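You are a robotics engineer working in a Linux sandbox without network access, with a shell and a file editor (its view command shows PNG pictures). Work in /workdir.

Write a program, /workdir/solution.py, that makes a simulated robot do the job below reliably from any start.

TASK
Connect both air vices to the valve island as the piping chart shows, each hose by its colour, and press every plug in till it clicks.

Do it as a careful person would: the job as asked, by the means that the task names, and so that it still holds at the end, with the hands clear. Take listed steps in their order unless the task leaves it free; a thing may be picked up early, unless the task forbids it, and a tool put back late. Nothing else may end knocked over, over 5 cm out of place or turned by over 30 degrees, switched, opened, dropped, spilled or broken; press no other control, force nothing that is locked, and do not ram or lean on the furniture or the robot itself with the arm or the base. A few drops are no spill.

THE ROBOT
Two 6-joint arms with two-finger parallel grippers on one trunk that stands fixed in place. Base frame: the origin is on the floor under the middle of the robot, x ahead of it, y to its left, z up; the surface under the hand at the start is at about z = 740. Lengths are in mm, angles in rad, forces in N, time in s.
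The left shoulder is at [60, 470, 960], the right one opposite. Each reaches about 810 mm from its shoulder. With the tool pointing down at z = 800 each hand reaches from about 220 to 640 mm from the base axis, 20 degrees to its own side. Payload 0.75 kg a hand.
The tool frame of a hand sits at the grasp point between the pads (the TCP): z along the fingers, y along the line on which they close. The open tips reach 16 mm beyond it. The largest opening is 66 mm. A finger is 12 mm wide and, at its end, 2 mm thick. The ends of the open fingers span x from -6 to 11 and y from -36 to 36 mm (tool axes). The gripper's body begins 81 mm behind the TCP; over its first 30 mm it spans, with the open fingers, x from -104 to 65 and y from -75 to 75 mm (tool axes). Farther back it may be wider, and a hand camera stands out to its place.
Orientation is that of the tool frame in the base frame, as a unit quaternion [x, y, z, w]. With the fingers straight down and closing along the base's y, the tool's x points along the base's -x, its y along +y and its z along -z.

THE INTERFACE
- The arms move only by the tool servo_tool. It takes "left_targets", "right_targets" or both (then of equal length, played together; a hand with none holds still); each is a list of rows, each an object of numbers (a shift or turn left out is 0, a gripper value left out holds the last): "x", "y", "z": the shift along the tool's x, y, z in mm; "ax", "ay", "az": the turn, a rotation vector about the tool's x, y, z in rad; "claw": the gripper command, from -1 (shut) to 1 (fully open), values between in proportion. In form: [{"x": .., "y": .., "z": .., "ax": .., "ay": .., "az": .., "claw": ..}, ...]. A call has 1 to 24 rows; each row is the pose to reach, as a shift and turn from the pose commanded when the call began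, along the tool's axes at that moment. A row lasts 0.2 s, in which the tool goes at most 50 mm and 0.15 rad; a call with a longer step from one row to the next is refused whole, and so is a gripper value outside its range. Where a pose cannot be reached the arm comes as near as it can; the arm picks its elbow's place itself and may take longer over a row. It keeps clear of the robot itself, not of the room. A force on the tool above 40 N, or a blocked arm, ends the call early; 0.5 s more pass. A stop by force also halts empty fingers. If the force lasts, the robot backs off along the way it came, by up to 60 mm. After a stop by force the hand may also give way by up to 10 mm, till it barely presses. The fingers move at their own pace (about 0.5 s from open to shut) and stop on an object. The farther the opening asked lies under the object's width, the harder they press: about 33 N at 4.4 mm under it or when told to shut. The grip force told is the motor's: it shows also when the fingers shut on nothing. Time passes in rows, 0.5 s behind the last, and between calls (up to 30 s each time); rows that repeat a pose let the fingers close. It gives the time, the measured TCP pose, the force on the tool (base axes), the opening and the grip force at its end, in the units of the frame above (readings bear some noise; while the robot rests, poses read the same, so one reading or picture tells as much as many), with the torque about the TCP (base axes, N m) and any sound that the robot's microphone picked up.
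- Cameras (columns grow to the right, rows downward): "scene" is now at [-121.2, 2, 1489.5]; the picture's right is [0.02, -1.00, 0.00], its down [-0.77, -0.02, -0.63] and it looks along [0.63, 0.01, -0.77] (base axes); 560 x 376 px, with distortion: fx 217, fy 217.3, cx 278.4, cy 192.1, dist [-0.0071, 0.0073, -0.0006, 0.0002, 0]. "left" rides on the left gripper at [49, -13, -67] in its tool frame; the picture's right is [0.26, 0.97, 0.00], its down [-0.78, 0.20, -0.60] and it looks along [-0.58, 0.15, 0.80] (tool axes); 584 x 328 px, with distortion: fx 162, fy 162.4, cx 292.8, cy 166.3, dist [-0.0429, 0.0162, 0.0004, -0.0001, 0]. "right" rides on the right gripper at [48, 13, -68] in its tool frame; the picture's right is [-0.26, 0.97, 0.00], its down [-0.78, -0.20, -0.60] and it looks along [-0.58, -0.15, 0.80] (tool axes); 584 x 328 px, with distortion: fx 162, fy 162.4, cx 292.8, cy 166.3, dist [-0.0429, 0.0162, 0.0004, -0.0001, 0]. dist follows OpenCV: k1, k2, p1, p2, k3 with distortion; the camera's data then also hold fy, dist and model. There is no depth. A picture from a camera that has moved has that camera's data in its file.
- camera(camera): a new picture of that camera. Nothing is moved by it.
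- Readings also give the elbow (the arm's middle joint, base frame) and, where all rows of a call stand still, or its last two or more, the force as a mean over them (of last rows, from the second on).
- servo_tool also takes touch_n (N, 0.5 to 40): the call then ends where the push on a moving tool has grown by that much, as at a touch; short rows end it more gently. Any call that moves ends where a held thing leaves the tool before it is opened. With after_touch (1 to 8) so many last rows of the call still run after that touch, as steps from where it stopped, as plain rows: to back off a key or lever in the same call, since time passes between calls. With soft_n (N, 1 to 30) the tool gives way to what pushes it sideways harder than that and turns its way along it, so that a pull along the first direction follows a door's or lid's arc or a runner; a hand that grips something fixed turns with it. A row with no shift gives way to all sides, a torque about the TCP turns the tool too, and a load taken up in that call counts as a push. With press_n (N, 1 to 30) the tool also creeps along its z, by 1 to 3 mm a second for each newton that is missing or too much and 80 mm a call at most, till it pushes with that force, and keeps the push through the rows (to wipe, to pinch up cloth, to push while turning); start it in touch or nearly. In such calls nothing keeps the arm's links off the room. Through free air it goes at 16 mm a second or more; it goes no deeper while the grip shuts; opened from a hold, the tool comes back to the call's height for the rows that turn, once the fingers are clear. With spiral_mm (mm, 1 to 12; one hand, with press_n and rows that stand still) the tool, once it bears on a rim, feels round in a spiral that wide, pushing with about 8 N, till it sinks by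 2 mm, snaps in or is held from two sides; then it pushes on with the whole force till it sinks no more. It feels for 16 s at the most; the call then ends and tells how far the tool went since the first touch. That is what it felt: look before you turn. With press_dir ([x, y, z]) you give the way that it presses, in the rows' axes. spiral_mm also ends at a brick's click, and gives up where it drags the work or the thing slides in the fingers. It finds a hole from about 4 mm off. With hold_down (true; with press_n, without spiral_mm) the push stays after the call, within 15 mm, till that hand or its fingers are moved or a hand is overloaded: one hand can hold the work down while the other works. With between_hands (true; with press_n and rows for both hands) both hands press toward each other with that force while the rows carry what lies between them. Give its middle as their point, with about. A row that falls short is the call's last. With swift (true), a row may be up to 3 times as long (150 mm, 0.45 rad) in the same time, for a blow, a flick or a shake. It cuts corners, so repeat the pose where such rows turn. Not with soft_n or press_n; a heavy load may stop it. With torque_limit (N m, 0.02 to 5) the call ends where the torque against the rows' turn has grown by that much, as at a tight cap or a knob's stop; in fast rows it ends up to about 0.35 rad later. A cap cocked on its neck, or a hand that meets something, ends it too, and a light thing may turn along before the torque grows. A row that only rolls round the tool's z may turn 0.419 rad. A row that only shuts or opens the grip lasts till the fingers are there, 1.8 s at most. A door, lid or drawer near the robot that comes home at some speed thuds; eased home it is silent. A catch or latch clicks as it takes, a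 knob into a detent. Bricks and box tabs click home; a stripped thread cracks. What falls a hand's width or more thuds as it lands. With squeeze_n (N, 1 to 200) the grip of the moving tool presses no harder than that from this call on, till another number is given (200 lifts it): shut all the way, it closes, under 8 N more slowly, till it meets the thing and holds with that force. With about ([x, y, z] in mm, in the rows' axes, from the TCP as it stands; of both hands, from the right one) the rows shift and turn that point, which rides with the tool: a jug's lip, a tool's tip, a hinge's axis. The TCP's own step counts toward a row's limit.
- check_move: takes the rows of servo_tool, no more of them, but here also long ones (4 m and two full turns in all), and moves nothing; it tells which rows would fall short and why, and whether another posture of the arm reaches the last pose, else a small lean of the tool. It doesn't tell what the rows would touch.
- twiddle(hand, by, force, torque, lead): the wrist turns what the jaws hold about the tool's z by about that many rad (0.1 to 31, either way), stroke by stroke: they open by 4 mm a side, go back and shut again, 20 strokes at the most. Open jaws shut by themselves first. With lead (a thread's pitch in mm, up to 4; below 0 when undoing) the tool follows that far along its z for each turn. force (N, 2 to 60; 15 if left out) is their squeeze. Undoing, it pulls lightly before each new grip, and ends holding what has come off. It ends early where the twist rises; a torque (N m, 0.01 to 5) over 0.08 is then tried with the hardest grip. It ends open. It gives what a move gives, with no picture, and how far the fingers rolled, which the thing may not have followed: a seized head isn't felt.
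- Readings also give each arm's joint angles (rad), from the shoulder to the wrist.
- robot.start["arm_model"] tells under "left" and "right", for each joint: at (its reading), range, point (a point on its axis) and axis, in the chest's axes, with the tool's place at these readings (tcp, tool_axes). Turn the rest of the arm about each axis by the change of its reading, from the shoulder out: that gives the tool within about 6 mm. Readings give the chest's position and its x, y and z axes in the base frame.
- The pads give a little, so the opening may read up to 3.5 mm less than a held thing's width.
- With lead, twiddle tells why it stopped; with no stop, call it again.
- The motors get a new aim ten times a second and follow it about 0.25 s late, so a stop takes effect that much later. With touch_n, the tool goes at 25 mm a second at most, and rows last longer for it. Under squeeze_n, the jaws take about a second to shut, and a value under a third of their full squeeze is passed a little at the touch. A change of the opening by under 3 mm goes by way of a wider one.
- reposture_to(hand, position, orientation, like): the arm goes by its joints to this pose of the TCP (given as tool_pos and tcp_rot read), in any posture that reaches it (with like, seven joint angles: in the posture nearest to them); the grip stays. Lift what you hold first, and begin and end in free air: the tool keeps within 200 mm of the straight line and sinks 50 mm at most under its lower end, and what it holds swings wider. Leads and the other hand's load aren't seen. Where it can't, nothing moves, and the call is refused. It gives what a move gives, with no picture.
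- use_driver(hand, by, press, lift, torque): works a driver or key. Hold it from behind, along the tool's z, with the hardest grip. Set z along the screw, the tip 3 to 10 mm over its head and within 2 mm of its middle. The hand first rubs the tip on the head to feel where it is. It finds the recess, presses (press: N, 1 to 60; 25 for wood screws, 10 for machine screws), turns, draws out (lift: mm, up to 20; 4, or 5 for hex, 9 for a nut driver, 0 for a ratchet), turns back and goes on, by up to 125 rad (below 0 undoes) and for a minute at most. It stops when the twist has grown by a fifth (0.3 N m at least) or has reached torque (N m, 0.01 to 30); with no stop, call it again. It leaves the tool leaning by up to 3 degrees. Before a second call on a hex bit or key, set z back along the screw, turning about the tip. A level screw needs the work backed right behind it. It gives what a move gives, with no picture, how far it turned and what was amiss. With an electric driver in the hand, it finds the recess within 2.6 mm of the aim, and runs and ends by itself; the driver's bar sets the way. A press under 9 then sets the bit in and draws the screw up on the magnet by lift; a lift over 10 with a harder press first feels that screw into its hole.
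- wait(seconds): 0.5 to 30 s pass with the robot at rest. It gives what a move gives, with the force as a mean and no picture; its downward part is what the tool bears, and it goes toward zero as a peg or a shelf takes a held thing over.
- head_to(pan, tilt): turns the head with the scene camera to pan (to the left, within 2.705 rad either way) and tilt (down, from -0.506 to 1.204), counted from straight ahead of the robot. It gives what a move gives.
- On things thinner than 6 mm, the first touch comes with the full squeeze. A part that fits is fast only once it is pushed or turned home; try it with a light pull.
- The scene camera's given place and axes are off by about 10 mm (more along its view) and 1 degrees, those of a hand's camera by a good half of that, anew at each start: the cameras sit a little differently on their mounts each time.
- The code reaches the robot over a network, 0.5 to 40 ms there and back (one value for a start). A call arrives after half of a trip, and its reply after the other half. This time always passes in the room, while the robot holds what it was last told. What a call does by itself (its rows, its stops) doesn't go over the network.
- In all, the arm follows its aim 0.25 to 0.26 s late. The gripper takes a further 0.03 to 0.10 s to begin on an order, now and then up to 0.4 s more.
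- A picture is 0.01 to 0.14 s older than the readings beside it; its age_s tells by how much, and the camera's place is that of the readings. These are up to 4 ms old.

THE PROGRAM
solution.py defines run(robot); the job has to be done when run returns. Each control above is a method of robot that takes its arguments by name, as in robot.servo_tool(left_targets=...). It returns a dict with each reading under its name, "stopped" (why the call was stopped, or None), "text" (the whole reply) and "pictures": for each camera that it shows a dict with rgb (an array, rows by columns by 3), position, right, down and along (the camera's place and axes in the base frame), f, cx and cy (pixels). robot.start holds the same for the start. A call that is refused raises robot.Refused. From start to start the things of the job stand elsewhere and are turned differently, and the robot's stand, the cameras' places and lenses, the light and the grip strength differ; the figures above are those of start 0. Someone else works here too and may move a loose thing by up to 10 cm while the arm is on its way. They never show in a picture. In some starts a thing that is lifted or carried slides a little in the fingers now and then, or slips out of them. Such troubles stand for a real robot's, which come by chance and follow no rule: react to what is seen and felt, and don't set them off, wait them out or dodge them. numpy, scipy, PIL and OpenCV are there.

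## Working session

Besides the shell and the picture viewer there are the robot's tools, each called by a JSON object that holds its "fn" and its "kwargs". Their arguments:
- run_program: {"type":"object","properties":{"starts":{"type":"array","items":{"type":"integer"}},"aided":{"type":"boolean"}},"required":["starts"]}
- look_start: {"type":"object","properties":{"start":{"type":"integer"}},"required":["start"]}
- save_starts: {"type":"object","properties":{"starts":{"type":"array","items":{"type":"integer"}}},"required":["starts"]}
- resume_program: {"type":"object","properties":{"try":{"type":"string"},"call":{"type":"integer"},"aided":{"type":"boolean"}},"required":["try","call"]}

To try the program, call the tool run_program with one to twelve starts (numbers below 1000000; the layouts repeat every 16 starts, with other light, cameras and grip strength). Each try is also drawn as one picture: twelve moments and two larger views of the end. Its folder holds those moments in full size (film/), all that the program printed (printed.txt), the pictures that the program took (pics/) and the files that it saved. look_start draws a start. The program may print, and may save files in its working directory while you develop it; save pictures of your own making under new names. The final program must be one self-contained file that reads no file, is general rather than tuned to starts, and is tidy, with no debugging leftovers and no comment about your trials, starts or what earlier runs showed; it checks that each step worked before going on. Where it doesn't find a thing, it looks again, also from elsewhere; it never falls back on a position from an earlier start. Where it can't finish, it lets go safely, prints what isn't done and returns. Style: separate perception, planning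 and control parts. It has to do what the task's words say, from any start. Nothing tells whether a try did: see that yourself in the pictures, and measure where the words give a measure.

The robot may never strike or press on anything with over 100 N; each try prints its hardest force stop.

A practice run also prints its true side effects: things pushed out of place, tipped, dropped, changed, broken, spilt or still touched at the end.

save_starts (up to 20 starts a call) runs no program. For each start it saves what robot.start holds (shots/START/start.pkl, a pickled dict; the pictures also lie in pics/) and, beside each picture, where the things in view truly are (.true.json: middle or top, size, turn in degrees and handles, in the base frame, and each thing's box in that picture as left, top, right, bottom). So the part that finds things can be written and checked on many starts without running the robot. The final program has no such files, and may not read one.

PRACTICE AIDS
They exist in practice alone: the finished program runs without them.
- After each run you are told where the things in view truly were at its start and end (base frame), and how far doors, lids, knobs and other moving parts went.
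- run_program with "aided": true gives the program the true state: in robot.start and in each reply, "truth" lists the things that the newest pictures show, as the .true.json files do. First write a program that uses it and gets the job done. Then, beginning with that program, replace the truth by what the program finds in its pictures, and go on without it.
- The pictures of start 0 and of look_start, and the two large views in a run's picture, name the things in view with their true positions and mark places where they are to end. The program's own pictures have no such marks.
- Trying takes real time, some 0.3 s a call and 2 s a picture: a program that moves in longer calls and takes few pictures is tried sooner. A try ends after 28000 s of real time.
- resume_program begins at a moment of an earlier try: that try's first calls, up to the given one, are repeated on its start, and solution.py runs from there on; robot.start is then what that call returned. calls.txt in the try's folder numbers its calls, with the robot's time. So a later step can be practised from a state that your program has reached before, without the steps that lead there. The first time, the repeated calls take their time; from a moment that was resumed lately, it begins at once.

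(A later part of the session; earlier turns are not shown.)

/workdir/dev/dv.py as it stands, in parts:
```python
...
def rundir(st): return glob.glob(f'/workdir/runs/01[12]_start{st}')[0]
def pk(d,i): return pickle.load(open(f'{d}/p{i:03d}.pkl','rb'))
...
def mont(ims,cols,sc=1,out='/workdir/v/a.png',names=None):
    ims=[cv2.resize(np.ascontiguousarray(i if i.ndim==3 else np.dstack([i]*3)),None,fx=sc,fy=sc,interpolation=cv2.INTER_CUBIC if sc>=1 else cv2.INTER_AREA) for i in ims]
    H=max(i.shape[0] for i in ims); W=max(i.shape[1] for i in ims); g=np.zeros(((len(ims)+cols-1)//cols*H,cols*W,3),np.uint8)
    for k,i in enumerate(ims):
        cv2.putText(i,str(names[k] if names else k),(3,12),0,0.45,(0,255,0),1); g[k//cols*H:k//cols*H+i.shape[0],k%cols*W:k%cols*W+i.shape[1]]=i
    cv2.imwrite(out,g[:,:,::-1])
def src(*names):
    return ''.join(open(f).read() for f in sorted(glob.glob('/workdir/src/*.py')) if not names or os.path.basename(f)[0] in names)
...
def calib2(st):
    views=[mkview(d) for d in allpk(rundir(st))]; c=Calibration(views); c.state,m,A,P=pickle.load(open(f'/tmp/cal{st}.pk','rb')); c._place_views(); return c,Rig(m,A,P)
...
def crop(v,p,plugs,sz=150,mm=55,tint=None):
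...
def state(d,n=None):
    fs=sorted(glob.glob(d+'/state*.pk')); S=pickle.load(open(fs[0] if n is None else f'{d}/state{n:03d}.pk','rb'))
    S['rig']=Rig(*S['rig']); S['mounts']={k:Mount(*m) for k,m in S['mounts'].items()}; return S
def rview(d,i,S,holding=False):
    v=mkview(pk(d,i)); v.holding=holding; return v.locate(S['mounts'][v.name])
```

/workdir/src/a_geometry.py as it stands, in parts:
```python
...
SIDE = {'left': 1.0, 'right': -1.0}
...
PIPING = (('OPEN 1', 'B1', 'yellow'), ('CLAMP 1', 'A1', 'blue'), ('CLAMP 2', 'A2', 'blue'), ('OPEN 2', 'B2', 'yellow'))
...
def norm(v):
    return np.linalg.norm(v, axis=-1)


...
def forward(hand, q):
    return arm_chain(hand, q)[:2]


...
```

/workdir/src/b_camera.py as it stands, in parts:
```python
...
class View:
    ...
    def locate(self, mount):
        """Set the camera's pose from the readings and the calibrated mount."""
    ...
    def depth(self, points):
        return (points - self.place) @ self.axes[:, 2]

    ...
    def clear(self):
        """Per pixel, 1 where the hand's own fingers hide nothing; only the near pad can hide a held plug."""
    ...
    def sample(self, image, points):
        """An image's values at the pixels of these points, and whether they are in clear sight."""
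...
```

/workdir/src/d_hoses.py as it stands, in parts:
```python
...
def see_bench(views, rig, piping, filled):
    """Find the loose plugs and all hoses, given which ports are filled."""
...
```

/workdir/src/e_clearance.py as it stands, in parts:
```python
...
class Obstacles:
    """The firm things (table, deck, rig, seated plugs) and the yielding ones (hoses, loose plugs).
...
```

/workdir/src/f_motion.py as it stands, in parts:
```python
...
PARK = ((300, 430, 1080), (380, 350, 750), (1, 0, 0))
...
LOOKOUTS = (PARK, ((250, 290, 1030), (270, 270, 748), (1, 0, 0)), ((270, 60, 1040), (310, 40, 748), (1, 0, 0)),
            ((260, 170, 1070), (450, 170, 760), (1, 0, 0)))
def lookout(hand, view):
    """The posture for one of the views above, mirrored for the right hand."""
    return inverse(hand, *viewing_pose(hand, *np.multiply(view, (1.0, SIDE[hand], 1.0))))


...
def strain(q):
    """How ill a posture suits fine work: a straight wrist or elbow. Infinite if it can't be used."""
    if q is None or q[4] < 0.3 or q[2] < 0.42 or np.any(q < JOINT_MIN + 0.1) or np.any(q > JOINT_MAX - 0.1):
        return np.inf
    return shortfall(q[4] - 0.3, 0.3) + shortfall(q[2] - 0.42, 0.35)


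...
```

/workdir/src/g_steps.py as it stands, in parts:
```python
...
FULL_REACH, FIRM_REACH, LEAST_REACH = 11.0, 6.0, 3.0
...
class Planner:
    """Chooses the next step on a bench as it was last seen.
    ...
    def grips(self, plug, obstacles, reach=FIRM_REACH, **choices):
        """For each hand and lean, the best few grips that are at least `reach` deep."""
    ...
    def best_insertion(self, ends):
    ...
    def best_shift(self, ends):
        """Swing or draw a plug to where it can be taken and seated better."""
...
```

```bash
cd /workdir && cat dev/c9.py; cat dev/p1.py; ls /tmp/*.pk | tr '\n' ' '; cat > dev/x1.py <<'E'
exec(open('/workdir/dev/dv.py').read()); exec(src('a','b','c','d'))
for st in range(16):
    T=pk(rundir(st),0)['truth']; o=f'{st}: '
    for t in sorted([t for t in T if 'air hose' in t['name']],key=lambda t:-t['centre'][0]):
        c=np.array(t['corners']); a,b=c[c[:,1].argmax()],c[c[:,1].argmin()]
        o+=f"{t['name'][0]} {a[:2].astype(int)}{b[:2].astype(int)} top{t['top_z']:.0f} | "
    print(o)
E
python3 dev/x1.py
```

```text
exec(open('/workdir/dev/dv.py').read()); exec(src('a','b','c','d'))
for st in map(int,sys.argv[1:]):
    c,rig=calib2(st); PL=plugsof([v.d for v in c.views]); views=[c.views[k] for k in (0,1,2,10,12,13,14,22,24)]
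    for col in COLOURS:
        t0=time.time(); P=find_plugs(views,col,[],800); t1=time.time(); H=find_hoses(views,col,P)
        o=[]
        for p in P:
            t=min(PL,key=lambda t:norm(t[1]-p.middle)); o.append(f'{(p.middle-t[1]).round().astype(int)}{ang(p.axis,t[2]):.0f}')
        print(st,col[0],len(P),' '.join(o),[(round(h.fit,2),int(norm(h.plugs[0].middle-h.plugs[1].middle))) for h in H],round(t1-t0,1),round(time.time()-t1,1))
exec(open('/workdir/dev/dv.py').read()); exec(src('a','b','c','d','e','f','g'))
def truebench(st):
    c,rig=calib2(st); hs={}
    for v in c.views:
        for t in v.d['truth']:
            if 'air hose' in t['name']:
                C=np.array(t['corners']); a=C[C[:,1].argmax()]; b=C[C[:,1].argmin()]; hs[tuple(np.round(a))]=(t['name'].split()[0],a,b)
    H=[]
    for n,a,b in hs.values():
        d=unit((a-b)*(1,1,0)); H.append(Hose((Plug(n,np.r_[(a+23*d)[:2],748],d),Plug(n,np.r_[(b-23*d)[:2],748],-d)),np.linspace(a,b,39)-(0,0,4),1))
    return Bench(rig,PIPING,[p for h in H for p in h.plugs],H)
if __name__=='__main__':
  #([np.degrees(lookout(h,v)).round() for v in LOOKOUTS])
  for st in map(int,sys.argv[1:]):
    b=truebench(st); o=[]; t0=time.time()
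    for k in range(12):
        if all(p.port for p in b.plugs): break
        s=Planner(b,[]).next_step()
        if s is None: o.append('NONE'); break
        if s.port is None:
            o.append(f"SHIFT {s.grip.hand[0]}{np.degrees(s.grip.lean):.0f} side{s.grip.side.round(2)} w{s.grip.opening} r{s.grip.reach:.1f} c{s.grip.cost:.1f} {s.plug.middle.round()}->{s.place.middle.round()}")
            b.hoses=[h for h in b.hoses if h is not s.hose]+[Hose((s.place,s.far_plug),np.linspace(s.place.tail,s.far_plug.tail,39),1)]; b.plugs=[p for h in b.hoses for p in h.plugs]; continue
        o.append(f"{s.port.replace(' ','')[0]+s.port[-1]}:{s.grip.hand[0]}{np.degrees(s.grip.lean):.0f}({s.plug.middle[0]:.0f},{s.plug.middle[1]:.0f})h{np.degrees(s.heading):.0f}c{s.cost:.1f}")
        new=seated_plug(b.rig,s.port,s.plug.colour); far=s.far_plug
        f2=far if far.port else trailing_plug(far,b.rig.ports[s.port],b.rig)
        t=np.linspace(0,1,39)[:,None]; P=[new.tail,new.tail+200*UP,f2.tail-f2.axis*180,f2.tail]
        course=(1-t)**3*P[0]+3*t*(1-t)**2*P[1]+3*t*t*(1-t)*P[2]+t**3*P[3]
        b.hoses=[h for h in b.hoses if h is not s.hose]+[Hose((new,f2),course,1)]; b.plugs=[p for h in b.hoses for p in h.plugs]
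    print(st,round(time.time()-t0),' '.join(o))
/tmp/H.pk /tmp/H2.pk /tmp/cal0.pk /tmp/cal1.pk /tmp/cal10.pk /tmp/cal11.pk /tmp/cal12.pk /tmp/cal13.pk /tmp/cal14.pk /tmp/cal15.pk /tmp/cal2.pk /tmp/cal3.pk /tmp/cal4.pk /tmp/cal5.pk /tmp/cal6.pk /tmp/cal7.pk /tmp/cal8.pk /tmp/cal9.pk /tmp/fing.pk /tmp/tr0.pk /tmp/tr1.pk /tmp/tr10.pk /tmp/tr11.pk /tmp/tr12.pk /tmp/tr13.pk /tmp/tr14.pk /tmp/tr15.pk /tmp/tr2.pk /tmp/tr3.pk /tmp/tr4.pk /tmp/tr5.pk /tmp/tr6.pk /tmp/tr7.pk /tmp/tr8.pk /tmp/tr9.pk 0: y [423 138][ 413 -242] top748 | b [308 358][377 -15] top748 | y [311 230][ 280 -148] top748 | b [225 304][243 -75] top748 | 
1: y [387 137][ 421 -242] top748 | b [367 203][ 306 -171] top750 | y [299 115][ 344 -262] top748 | b [306 326][264 -51] top748 | 
2: y [407 222][ 396 -158] top748 | b [351 255][ 281 -114] top755 | y [323 187][ 325 -192] top748 | b [259 152][ 232 -227] top748 | 
3: b [429 246][ 386 -128] top750 | y [386 197][ 400 -182] top748 | y [306 186][ 243 -189] top748 | b [264 259][ 218 -117] top748 | 
4: y [402 284][426 -95] top748 | b [357 244][ 310 -133] top748 | b [300 382][292   2] top748 | y [274 294][237 -84] top748 | 
5: y [424 193][ 404 -187] top748 | b [344 265][ 370 -114] top748 | y [318 134][ 342 -246] top748 | b [222 209][ 223 -171] top748 | 
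6: b [465 399][427  21] top752 | y [379 264][ 443 -109] top748 | y [345 236][ 320 -143] top748 | b [287 359][309 -20] top748 | 
7: y [425 102][ 376 -275] top748 | b [386 302][362 -77] top748 | b [325 305][230 -50] top750 | y [242 231][ 298 -144] top748 | 
8: b [444 360][479 -19] top748 | y [434 129][ 438 -251] top748 | y [376 130][ 382 -250] top748 | b [359 408][332  29] top748 | 
9: y [450 157][ 456 -224] top748 | b [443 277][ 425 -103] top748 | y [365  48][ 416 -328] top748 | b [341 318][279 -57] top748 | 
10: y [329 228][ 488 -112] top752 | b [452 328][412 -45] top748 | y [361 208][ 304 -168] top748 | b [355 306][297 -70] top748 | 
11: y [410  34][ 427 -345] top748 | b [390 158][ 388 -222] top748 | y [330   4][ 316 -376] top748 | b [279 217][ 244 -161] top748 | 
12: y [405 147][ 418 -233] top748 | b [335 238][ 373 -140] top748 | y [326 155][ 369 -223] top748 | b [260 241][ 234 -138] top748 | 
13: y [416 173][ 400 -207] top748 | y [400 270][299 -92] top748 | b [324 164][ 349 -215] top749 | b [303 271][ 265 -107] top748 | 
14: y [456 234][ 446 -146] top748 | b [403 333][409 -47] top748 | y [356 180][ 336 -199] top748 | b [322 333][326 -47] top748 | 
15: y [425 340][424 -39] top748 | b [330 263][ 371 -115] top750 | b [381 413][283  46] top748 | y [310 182][ 327 -197] top750 | 
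```

```bash
cd /workdir && cat > dev/x2.py <<'E'
exec(open('/workdir/dev/dv.py').read()); exec(src('a','b','c','d'))
out={}
for st in (1,2,3,6,7,10,13,15):
    c,rig=calib2(st); views=[c.views[k] for k in (0,1,2,10,12,13,14,22,24)]
    b=see_bench(views,rig,PIPING,set()); out[st]=[(h.plugs[0].colour,h.course,h.fit,[(p.middle,p.axis) for p in h.plugs]) for h in b.hoses]
    print(st,[(h.plugs[0].colour[0],h.course[0,:2].round(),round(h.fit,2)) for h in b.hoses])
    for A,B in itertools.combinations(b.hoses,2):
        D=norm(A.course[:,None,:2]-B.course[None,:,:2]); i,j=np.unravel_index(D.argmin(),D.shape)
        if D.min()<12:
            print('   ',A.plugs[0].colour[0],A.course[0,:2].round(),i,(A.course[max(i-6,0):i+7,2]-740).round(0),'\n   ',B.plugs[0].colour[0],B.course[0,:2].round(),j,(B.course[max(j-6,0):j+7,2]-740).round(0),D.min().round(1))
pickle.dump(out,open('/tmp/X.pk','wb'))
E
python3 dev/x2.py
```

```text
1 [('b', array([ 311., -171.]), 0.73), ('b', array([269., -47.]), 0.72), ('y', array([304., 113.]), 0.77), ('y', array([393., 134.]), 0.68)]
    b [ 311. -171.] 6 [10. 10.  9.  8.  6.  6.  7.  7.  8.  8.  7.  6.  6.] 
    y [304. 113.] 23 [ 1.  1.  1.  0. -0. -0. -1.  1.  2.  3.  5.  6.  6.] 2.1
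2 [('b', array([345., 258.]), 0.8), ('b', array([ 233., -225.]), 0.73), ('y', array([ 325., -184.]), 0.76), ('y', array([ 394., -149.]), 0.72)]
    b [345. 258.] 22 [ 3.  3.  2.  3.  5.  7.  9.  9. 10. 10. 10. 10. 10.] 
    y [ 325. -184.] 23 [ 3.  2.  2.  2.  1. -1. -1.  1.  2.  3.  3.  4.  5.] 2.0
3 [('b', array([ 387., -128.]), 0.63), ('y', array([ 244., -188.]), 0.73), ('y', array([389., 192.]), 0.65)]
    b [ 387. -128.] 4 [8. 9. 9. 8. 7. 7. 5. 4. 3. 3. 4.] 
    y [389. 192.] 29 [ 1.  2.  1. -0. -0. -0.  2.  4.  6.  7.  8.  9.  9.] 4.5
6 [('b', array([316., -17.]), 0.76), ('b', array([470., 399.]), 0.63), ('y', array([352., 236.]), 0.77), ('y', array([386., 263.]), 0.51)]
7 [('b', array([381., 301.]), 0.74), ('y', array([420., 104.]), 0.75), ('y', array([239., 229.]), 0.71)]
10 [('b', array([356., 302.]), 0.66), ('b', array([413., -45.]), 0.55), ('y', array([361., 204.]), 0.69), ('y', array([ 488., -114.]), 0.66)]
    b [356. 302.] 25 [2. 4. 4. 5. 5. 5. 5. 3. 2. 2. 2. 1. 1.] 
    y [361. 204.] 15 [0. 0. 1. 1. 1. 2. 4. 5. 5. 6. 5. 4. 2.] 9.6
    b [356. 302.] 9 [6. 5. 4. 4. 3. 2. 2. 2. 1. 1. 2. 2. 2.] 
    y [ 488. -114.] 37 [11. 10. 10. 11. 12. 10.  8.  7.] 2.9
    b [413. -45.] 15 [ 3.  2.  2.  1.  2.  1. -1. -0.  1.  4.  5.  6.  5.] 
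    y [ 488. -114.] 23 [ 3.  3.  5.  6.  7.  7.  8.  9.  9.  9. 10. 11. 11.] 3.1
    y [361. 204.] 2 [ 8.  8.  7.  5.  3.  1. -0. -1.  0.] 
    y [ 488. -114.] 33 [10. 11. 11. 11. 11. 10. 10. 11. 12. 10.  8.  7.] 1.0
13 [('b', array([330., 159.]), 0.78), ('b', array([311., 268.]), 0.76), ('y', array([426., 166.]), 0.7), ('y', array([302., -92.]), 0.69)]
    b [330. 159.] 18 [ 3.  3.  3.  3.  2.  3.  3.  5.  6.  8.  9. 10. 10.] 
    y [302. -92.] 8 [6. 5. 3. 2. 2. 2. 2. 2. 3. 3. 3. 3. 3.] 5.2
15 [('b', array([ 365., -110.]), 0.67), ('b', array([276.,  47.]), 0.55), ('y', array([302., 181.]), 0.76), ('y', array([416., -35.]), 0.62)]
    b [ 365. -110.] 36 [3. 2. 4. 5. 6. 7. 6. 6. 7.] 
    b [276.  47.] 21 [ 1.  2.  3.  5.  6.  6.  2.  0. -0.  0.  1.  1.  1.] 2.1
    b [276.  47.] 10 [ 3.  1.  0. -0.  0.  0.  2.  2.  1.  1.  0.  1.  2.] 
    y [302. 181.] 4 [13. 14. 15. 16. 17. 18. 18. 17. 16. 15. 14.] 3.8
```

```bash
cd /workdir && cat > dev/x3.py <<'E'
exec(open('/workdir/dev/dv.py').read()); exec(src('a','b','c','d','e','f'))
d='/workdir/runs/013_start1'; S=state(d); base={'left':rview(d,26,S),'right':rview(d,30,S)}; sc=rview(d,25,S)
import copy
def vw(h,spot):
    q=lookout(h,spot)
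    if q is None: print('unreachable',spot); return None
    v=copy.copy(base[h]); v._clear=None; v.q=q-S['mounts'][h].offsets; v.locate(S['mounts'][h]); 
    if h=='left': print(spot,'tcp',forward(h,q)[0].round(),np.degrees(q).round(),strain(q))
    return v
def cover(spots,z):
    P=np.stack(np.broadcast_arrays(np.arange(720,190,-4.)[:,None],np.arange(560,-560,-4.)[None],z),-1); n=0
    for v in [vw(h,s) for s in spots for h in SIDE]:
        if v is not None: n=n+v.sample(v.clear(),P)[1]*(v.focal[0]/np.maximum(v.depth(P),50)>0.38)
    im=cv2.applyColorMap((np.minimum(n,6)*42).astype(np.uint8),cv2.COLORMAP_JET)[:,:,::-1].copy()
    for x in (300,400,500,600): im[int((720-x)/4),::4]=255
    for y in (-400,-200,0,200,400): im[::4,int((560-y)/4)]=255
    return im
NEW=(PARK, ((250, 290, 1030), (270, 270, 748), (1, 0, 0)), ((270, 60, 1040), (310, 40, 748), (1, 0, 0)),((330, 170, 1090), (520, 150, 780), (1, 0, 0)))
NEW2=(PARK, ((250, 290, 1030), (290, 270, 748), (1, 0, 0)), ((270, 60, 1040), (330, 40, 748), (1, 0, 0)),((330, 190, 1080), (580, 170, 790), (1, 0, 0)))
MORE=(((400, 380, 1100), (560, 300, 780), (1, 0, 0)),((420, 80, 1130), (590, 40, 780), (1, 0, 0)),((330, 180, 1030), (320, 140, 748), (0, -1, 0)),((280, 400, 1000), (330, 400, 748), (1, 0, 0)))
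mont([cover(s,z) for s in (LOOKOUTS,NEW2,MORE) for z in (748.,800.)],2,3)
E
python3 dev/x3.py | awk '!s[$0]++'
```

```text
((300, 430, 1080), (380, 350, 750), (1, 0, 0)) tcp [ 350.  417. 1013.] [ -4. -13. 116.  22.  78.  -9.] 0.0
((250, 290, 1030), (270, 270, 748), (1, 0, 0)) tcp [289. 288. 955.] [ 29.  -9. 122.  15.  68.  23.] 0.0
((270, 60, 1040), (310, 40, 748), (1, 0, 0)) tcp [313.  58. 968.] [54. 21. 80. 11. 72. 52.] 0.0
((260, 170, 1070), (450, 170, 760), (1, 0, 0)) tcp [ 329.  173. 1021.] [ 53.  -4. 104. -12.  61.  56.] 0.0
((250, 290, 1030), (290, 270, 748), (1, 0, 0)) tcp [294. 288. 958.] [ 30. -10. 122.  14.  65.  24.] 0.0
((270, 60, 1040), (330, 40, 748), (1, 0, 0)) tcp [318.  58. 971.] [55. 19. 81.  7. 69. 53.] 0.0
((330, 190, 1080), (580, 170, 790), (1, 0, 0)) tcp [ 406.  191. 1043.] [ 44.  -2. 101. -14.  52.  48.] 0.0
((400, 380, 1100), (560, 300, 780), (1, 0, 0)) tcp [ 464.  370. 1046.] [ 4. -0. 97. 22. 68. -1.] 0.0
((420, 80, 1130), (590, 40, 780), (1, 0, 0)) tcp [ 484.   77. 1075.] [42. 36. 37.  1. 87. 42.] 0.3761325539856992
((330, 180, 1030), (320, 140, 748), (0, -1, 0)) tcp [331. 136. 958.] [ 48.  22.  80.   5.  88. -42.] 0.0
((280, 400, 1000), (330, 400, 748), (1, 0, 0)) tcp [328. 403. 931.] [  8. -10. 128.   9.  62.   4.] 0.0
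```

View /workdir/v/a.png

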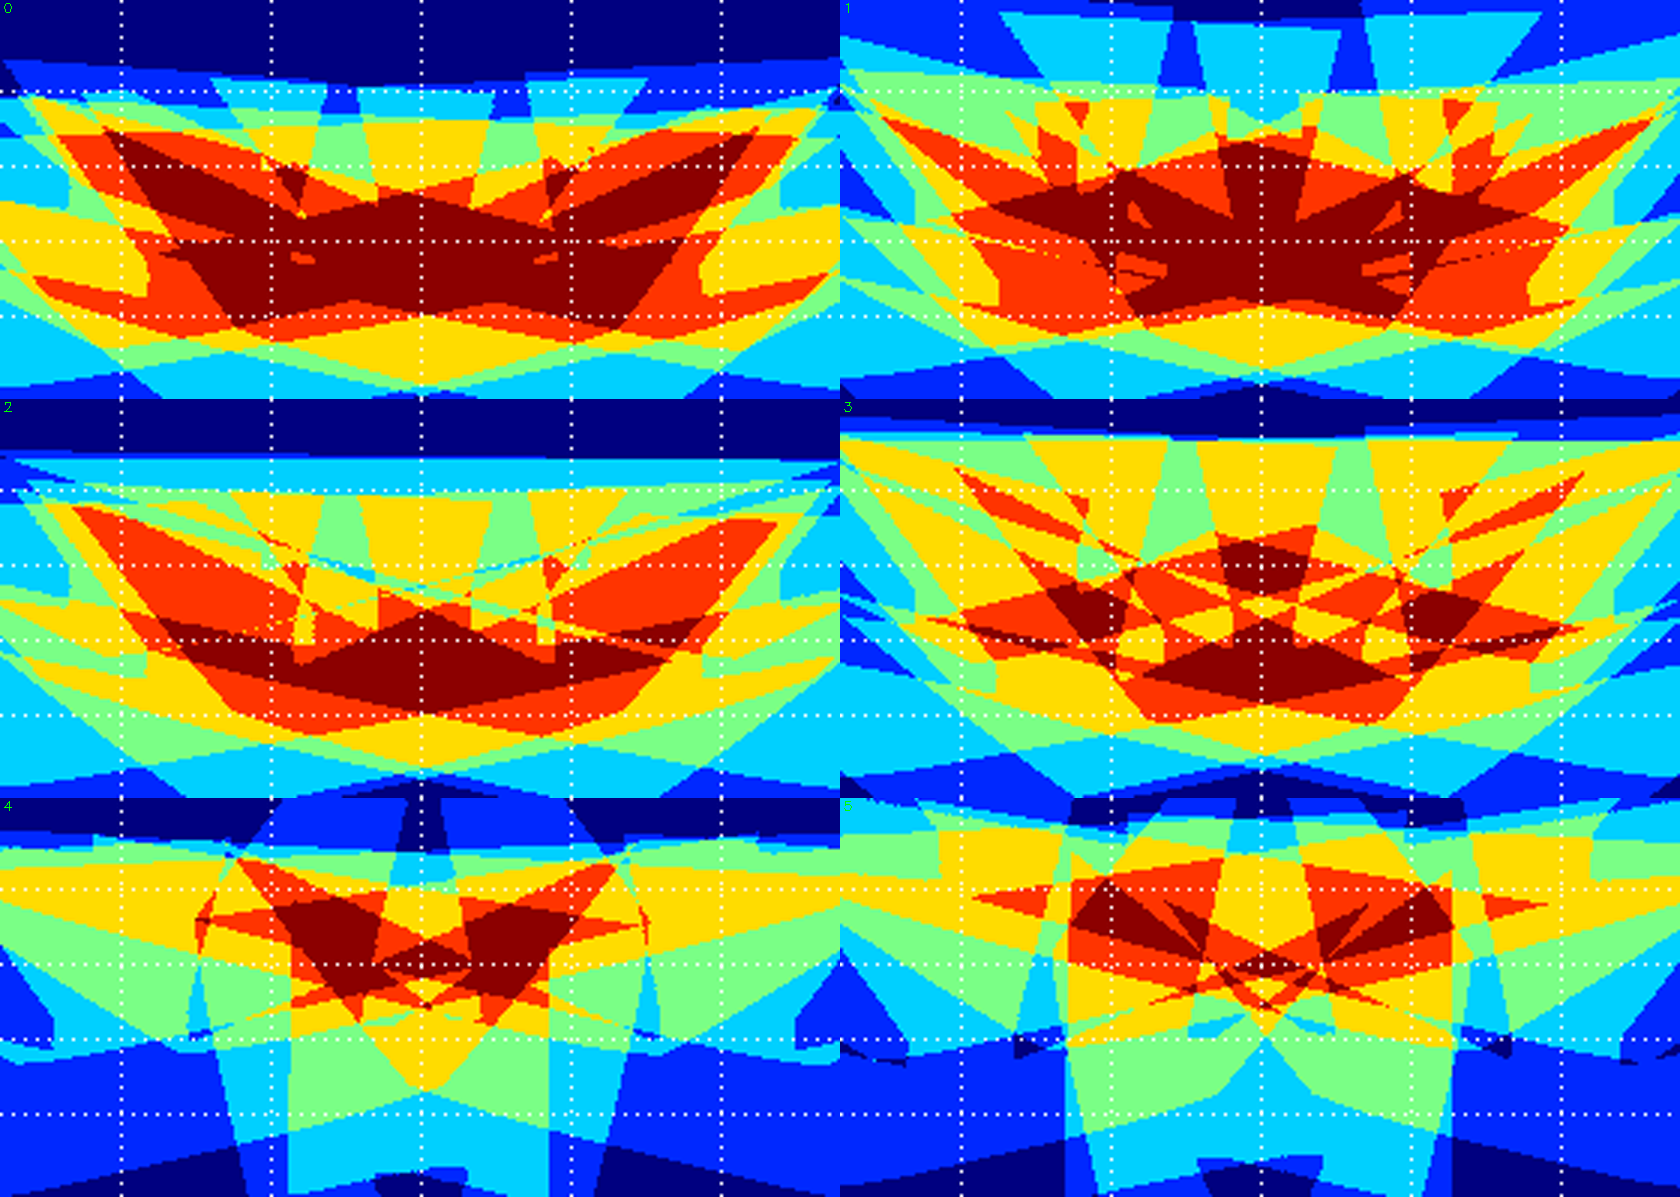

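```bash
cd /workdir && cat > dev/x4.py <<'E'
exec(open('/workdir/dev/dv.py').read()); exec(src('a','b','c','d','e','f','g'))
d='/workdir/runs/013_start2'
for n in (63,92):
    S=state(d,n); vs=[rview(d,j,S) for j in range(n-9,n)]; b=see_bench(vs,S['rig'],PIPING,S['filled'])
    P=Planner(b,[])
    for h in b.hoses:
        for p,o in (h.plugs,h.plugs[::-1]):
            if p.port is None and p.middle[0]>480:
                g=P.grips(p,Obstacles(b,p),LEAST_REACH); print(n,p.colour,p.middle,p.axis,h.fit,len(g),[(x.hand,round(np.degrees(x.lean)),x.side.round(1),round(x.cost,1)) for x in sorted(g,key=lambda g:g.cost)[:3]])
                s=P.best_insertion([(h,p,o)]); print(' ins',s and (s.port,s.cost)); s=P.best_shift([(h,p,o)]); print(' shift',s and (s.place,s.cost))
                c=h.course if h.plugs[0] is p else h.course[::-1]; print(c[:16:2].round())
ims=[crop(v,np.array([520,50,810.]),[],sz=360,mm=150) for v in vs]
mont(ims,5,1)
E
python3 dev/x4.py
```

```text
63 yellow [527.49  48.66 797.89] [-0.18 -0.83 -0.53] 0.6304522696130489 0 []
 ins None
 shift None
[[532.  68. 810.]
 [535.  84. 821.]
 [539.  99. 834.]
 [542. 114. 846.]
 [546. 127. 861.]
 [546. 142. 874.]
 [548. 158. 887.]
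 [551. 173. 900.]]
92 blue [ 577.61 -104.75  754.67] [ 0.45 -0.83 -0.33] 0.6400606275503847 0 []
 ins None
 shift None
[[567. -88. 762.]
 [558. -72. 769.]
 [550. -55. 776.]
 [539. -39. 781.]
 [529. -23. 786.]
 [517.  -6. 788.]
 [505.   9. 790.]
 [495.  26. 791.]]
92 yellow [507.05  66.95 801.24] [-0.29  0.58 -0.76] 0.6601363817675793 0 []
 ins None
 shift None
[[515.  53. 820.]
 [520.  40. 835.]
 [525.  28. 849.]
 [527.  15. 865.]
 [529.   2. 879.]
 [532. -12. 894.]
 [534. -26. 908.]
 [537. -41. 920.]]
92 yellow [525.58  49.55 800.36] [-0.22 -0.82 -0.52] 0.6255199937623096 0 []
 ins None
 shift None
[[531.  69. 812.]
 [535.  85. 823.]
 [538. 100. 836.]
 [540. 114. 850.]
 [545. 127. 864.]
 [543. 143. 877.]
 [544. 157. 890.]
 [544. 172. 904.]]
```

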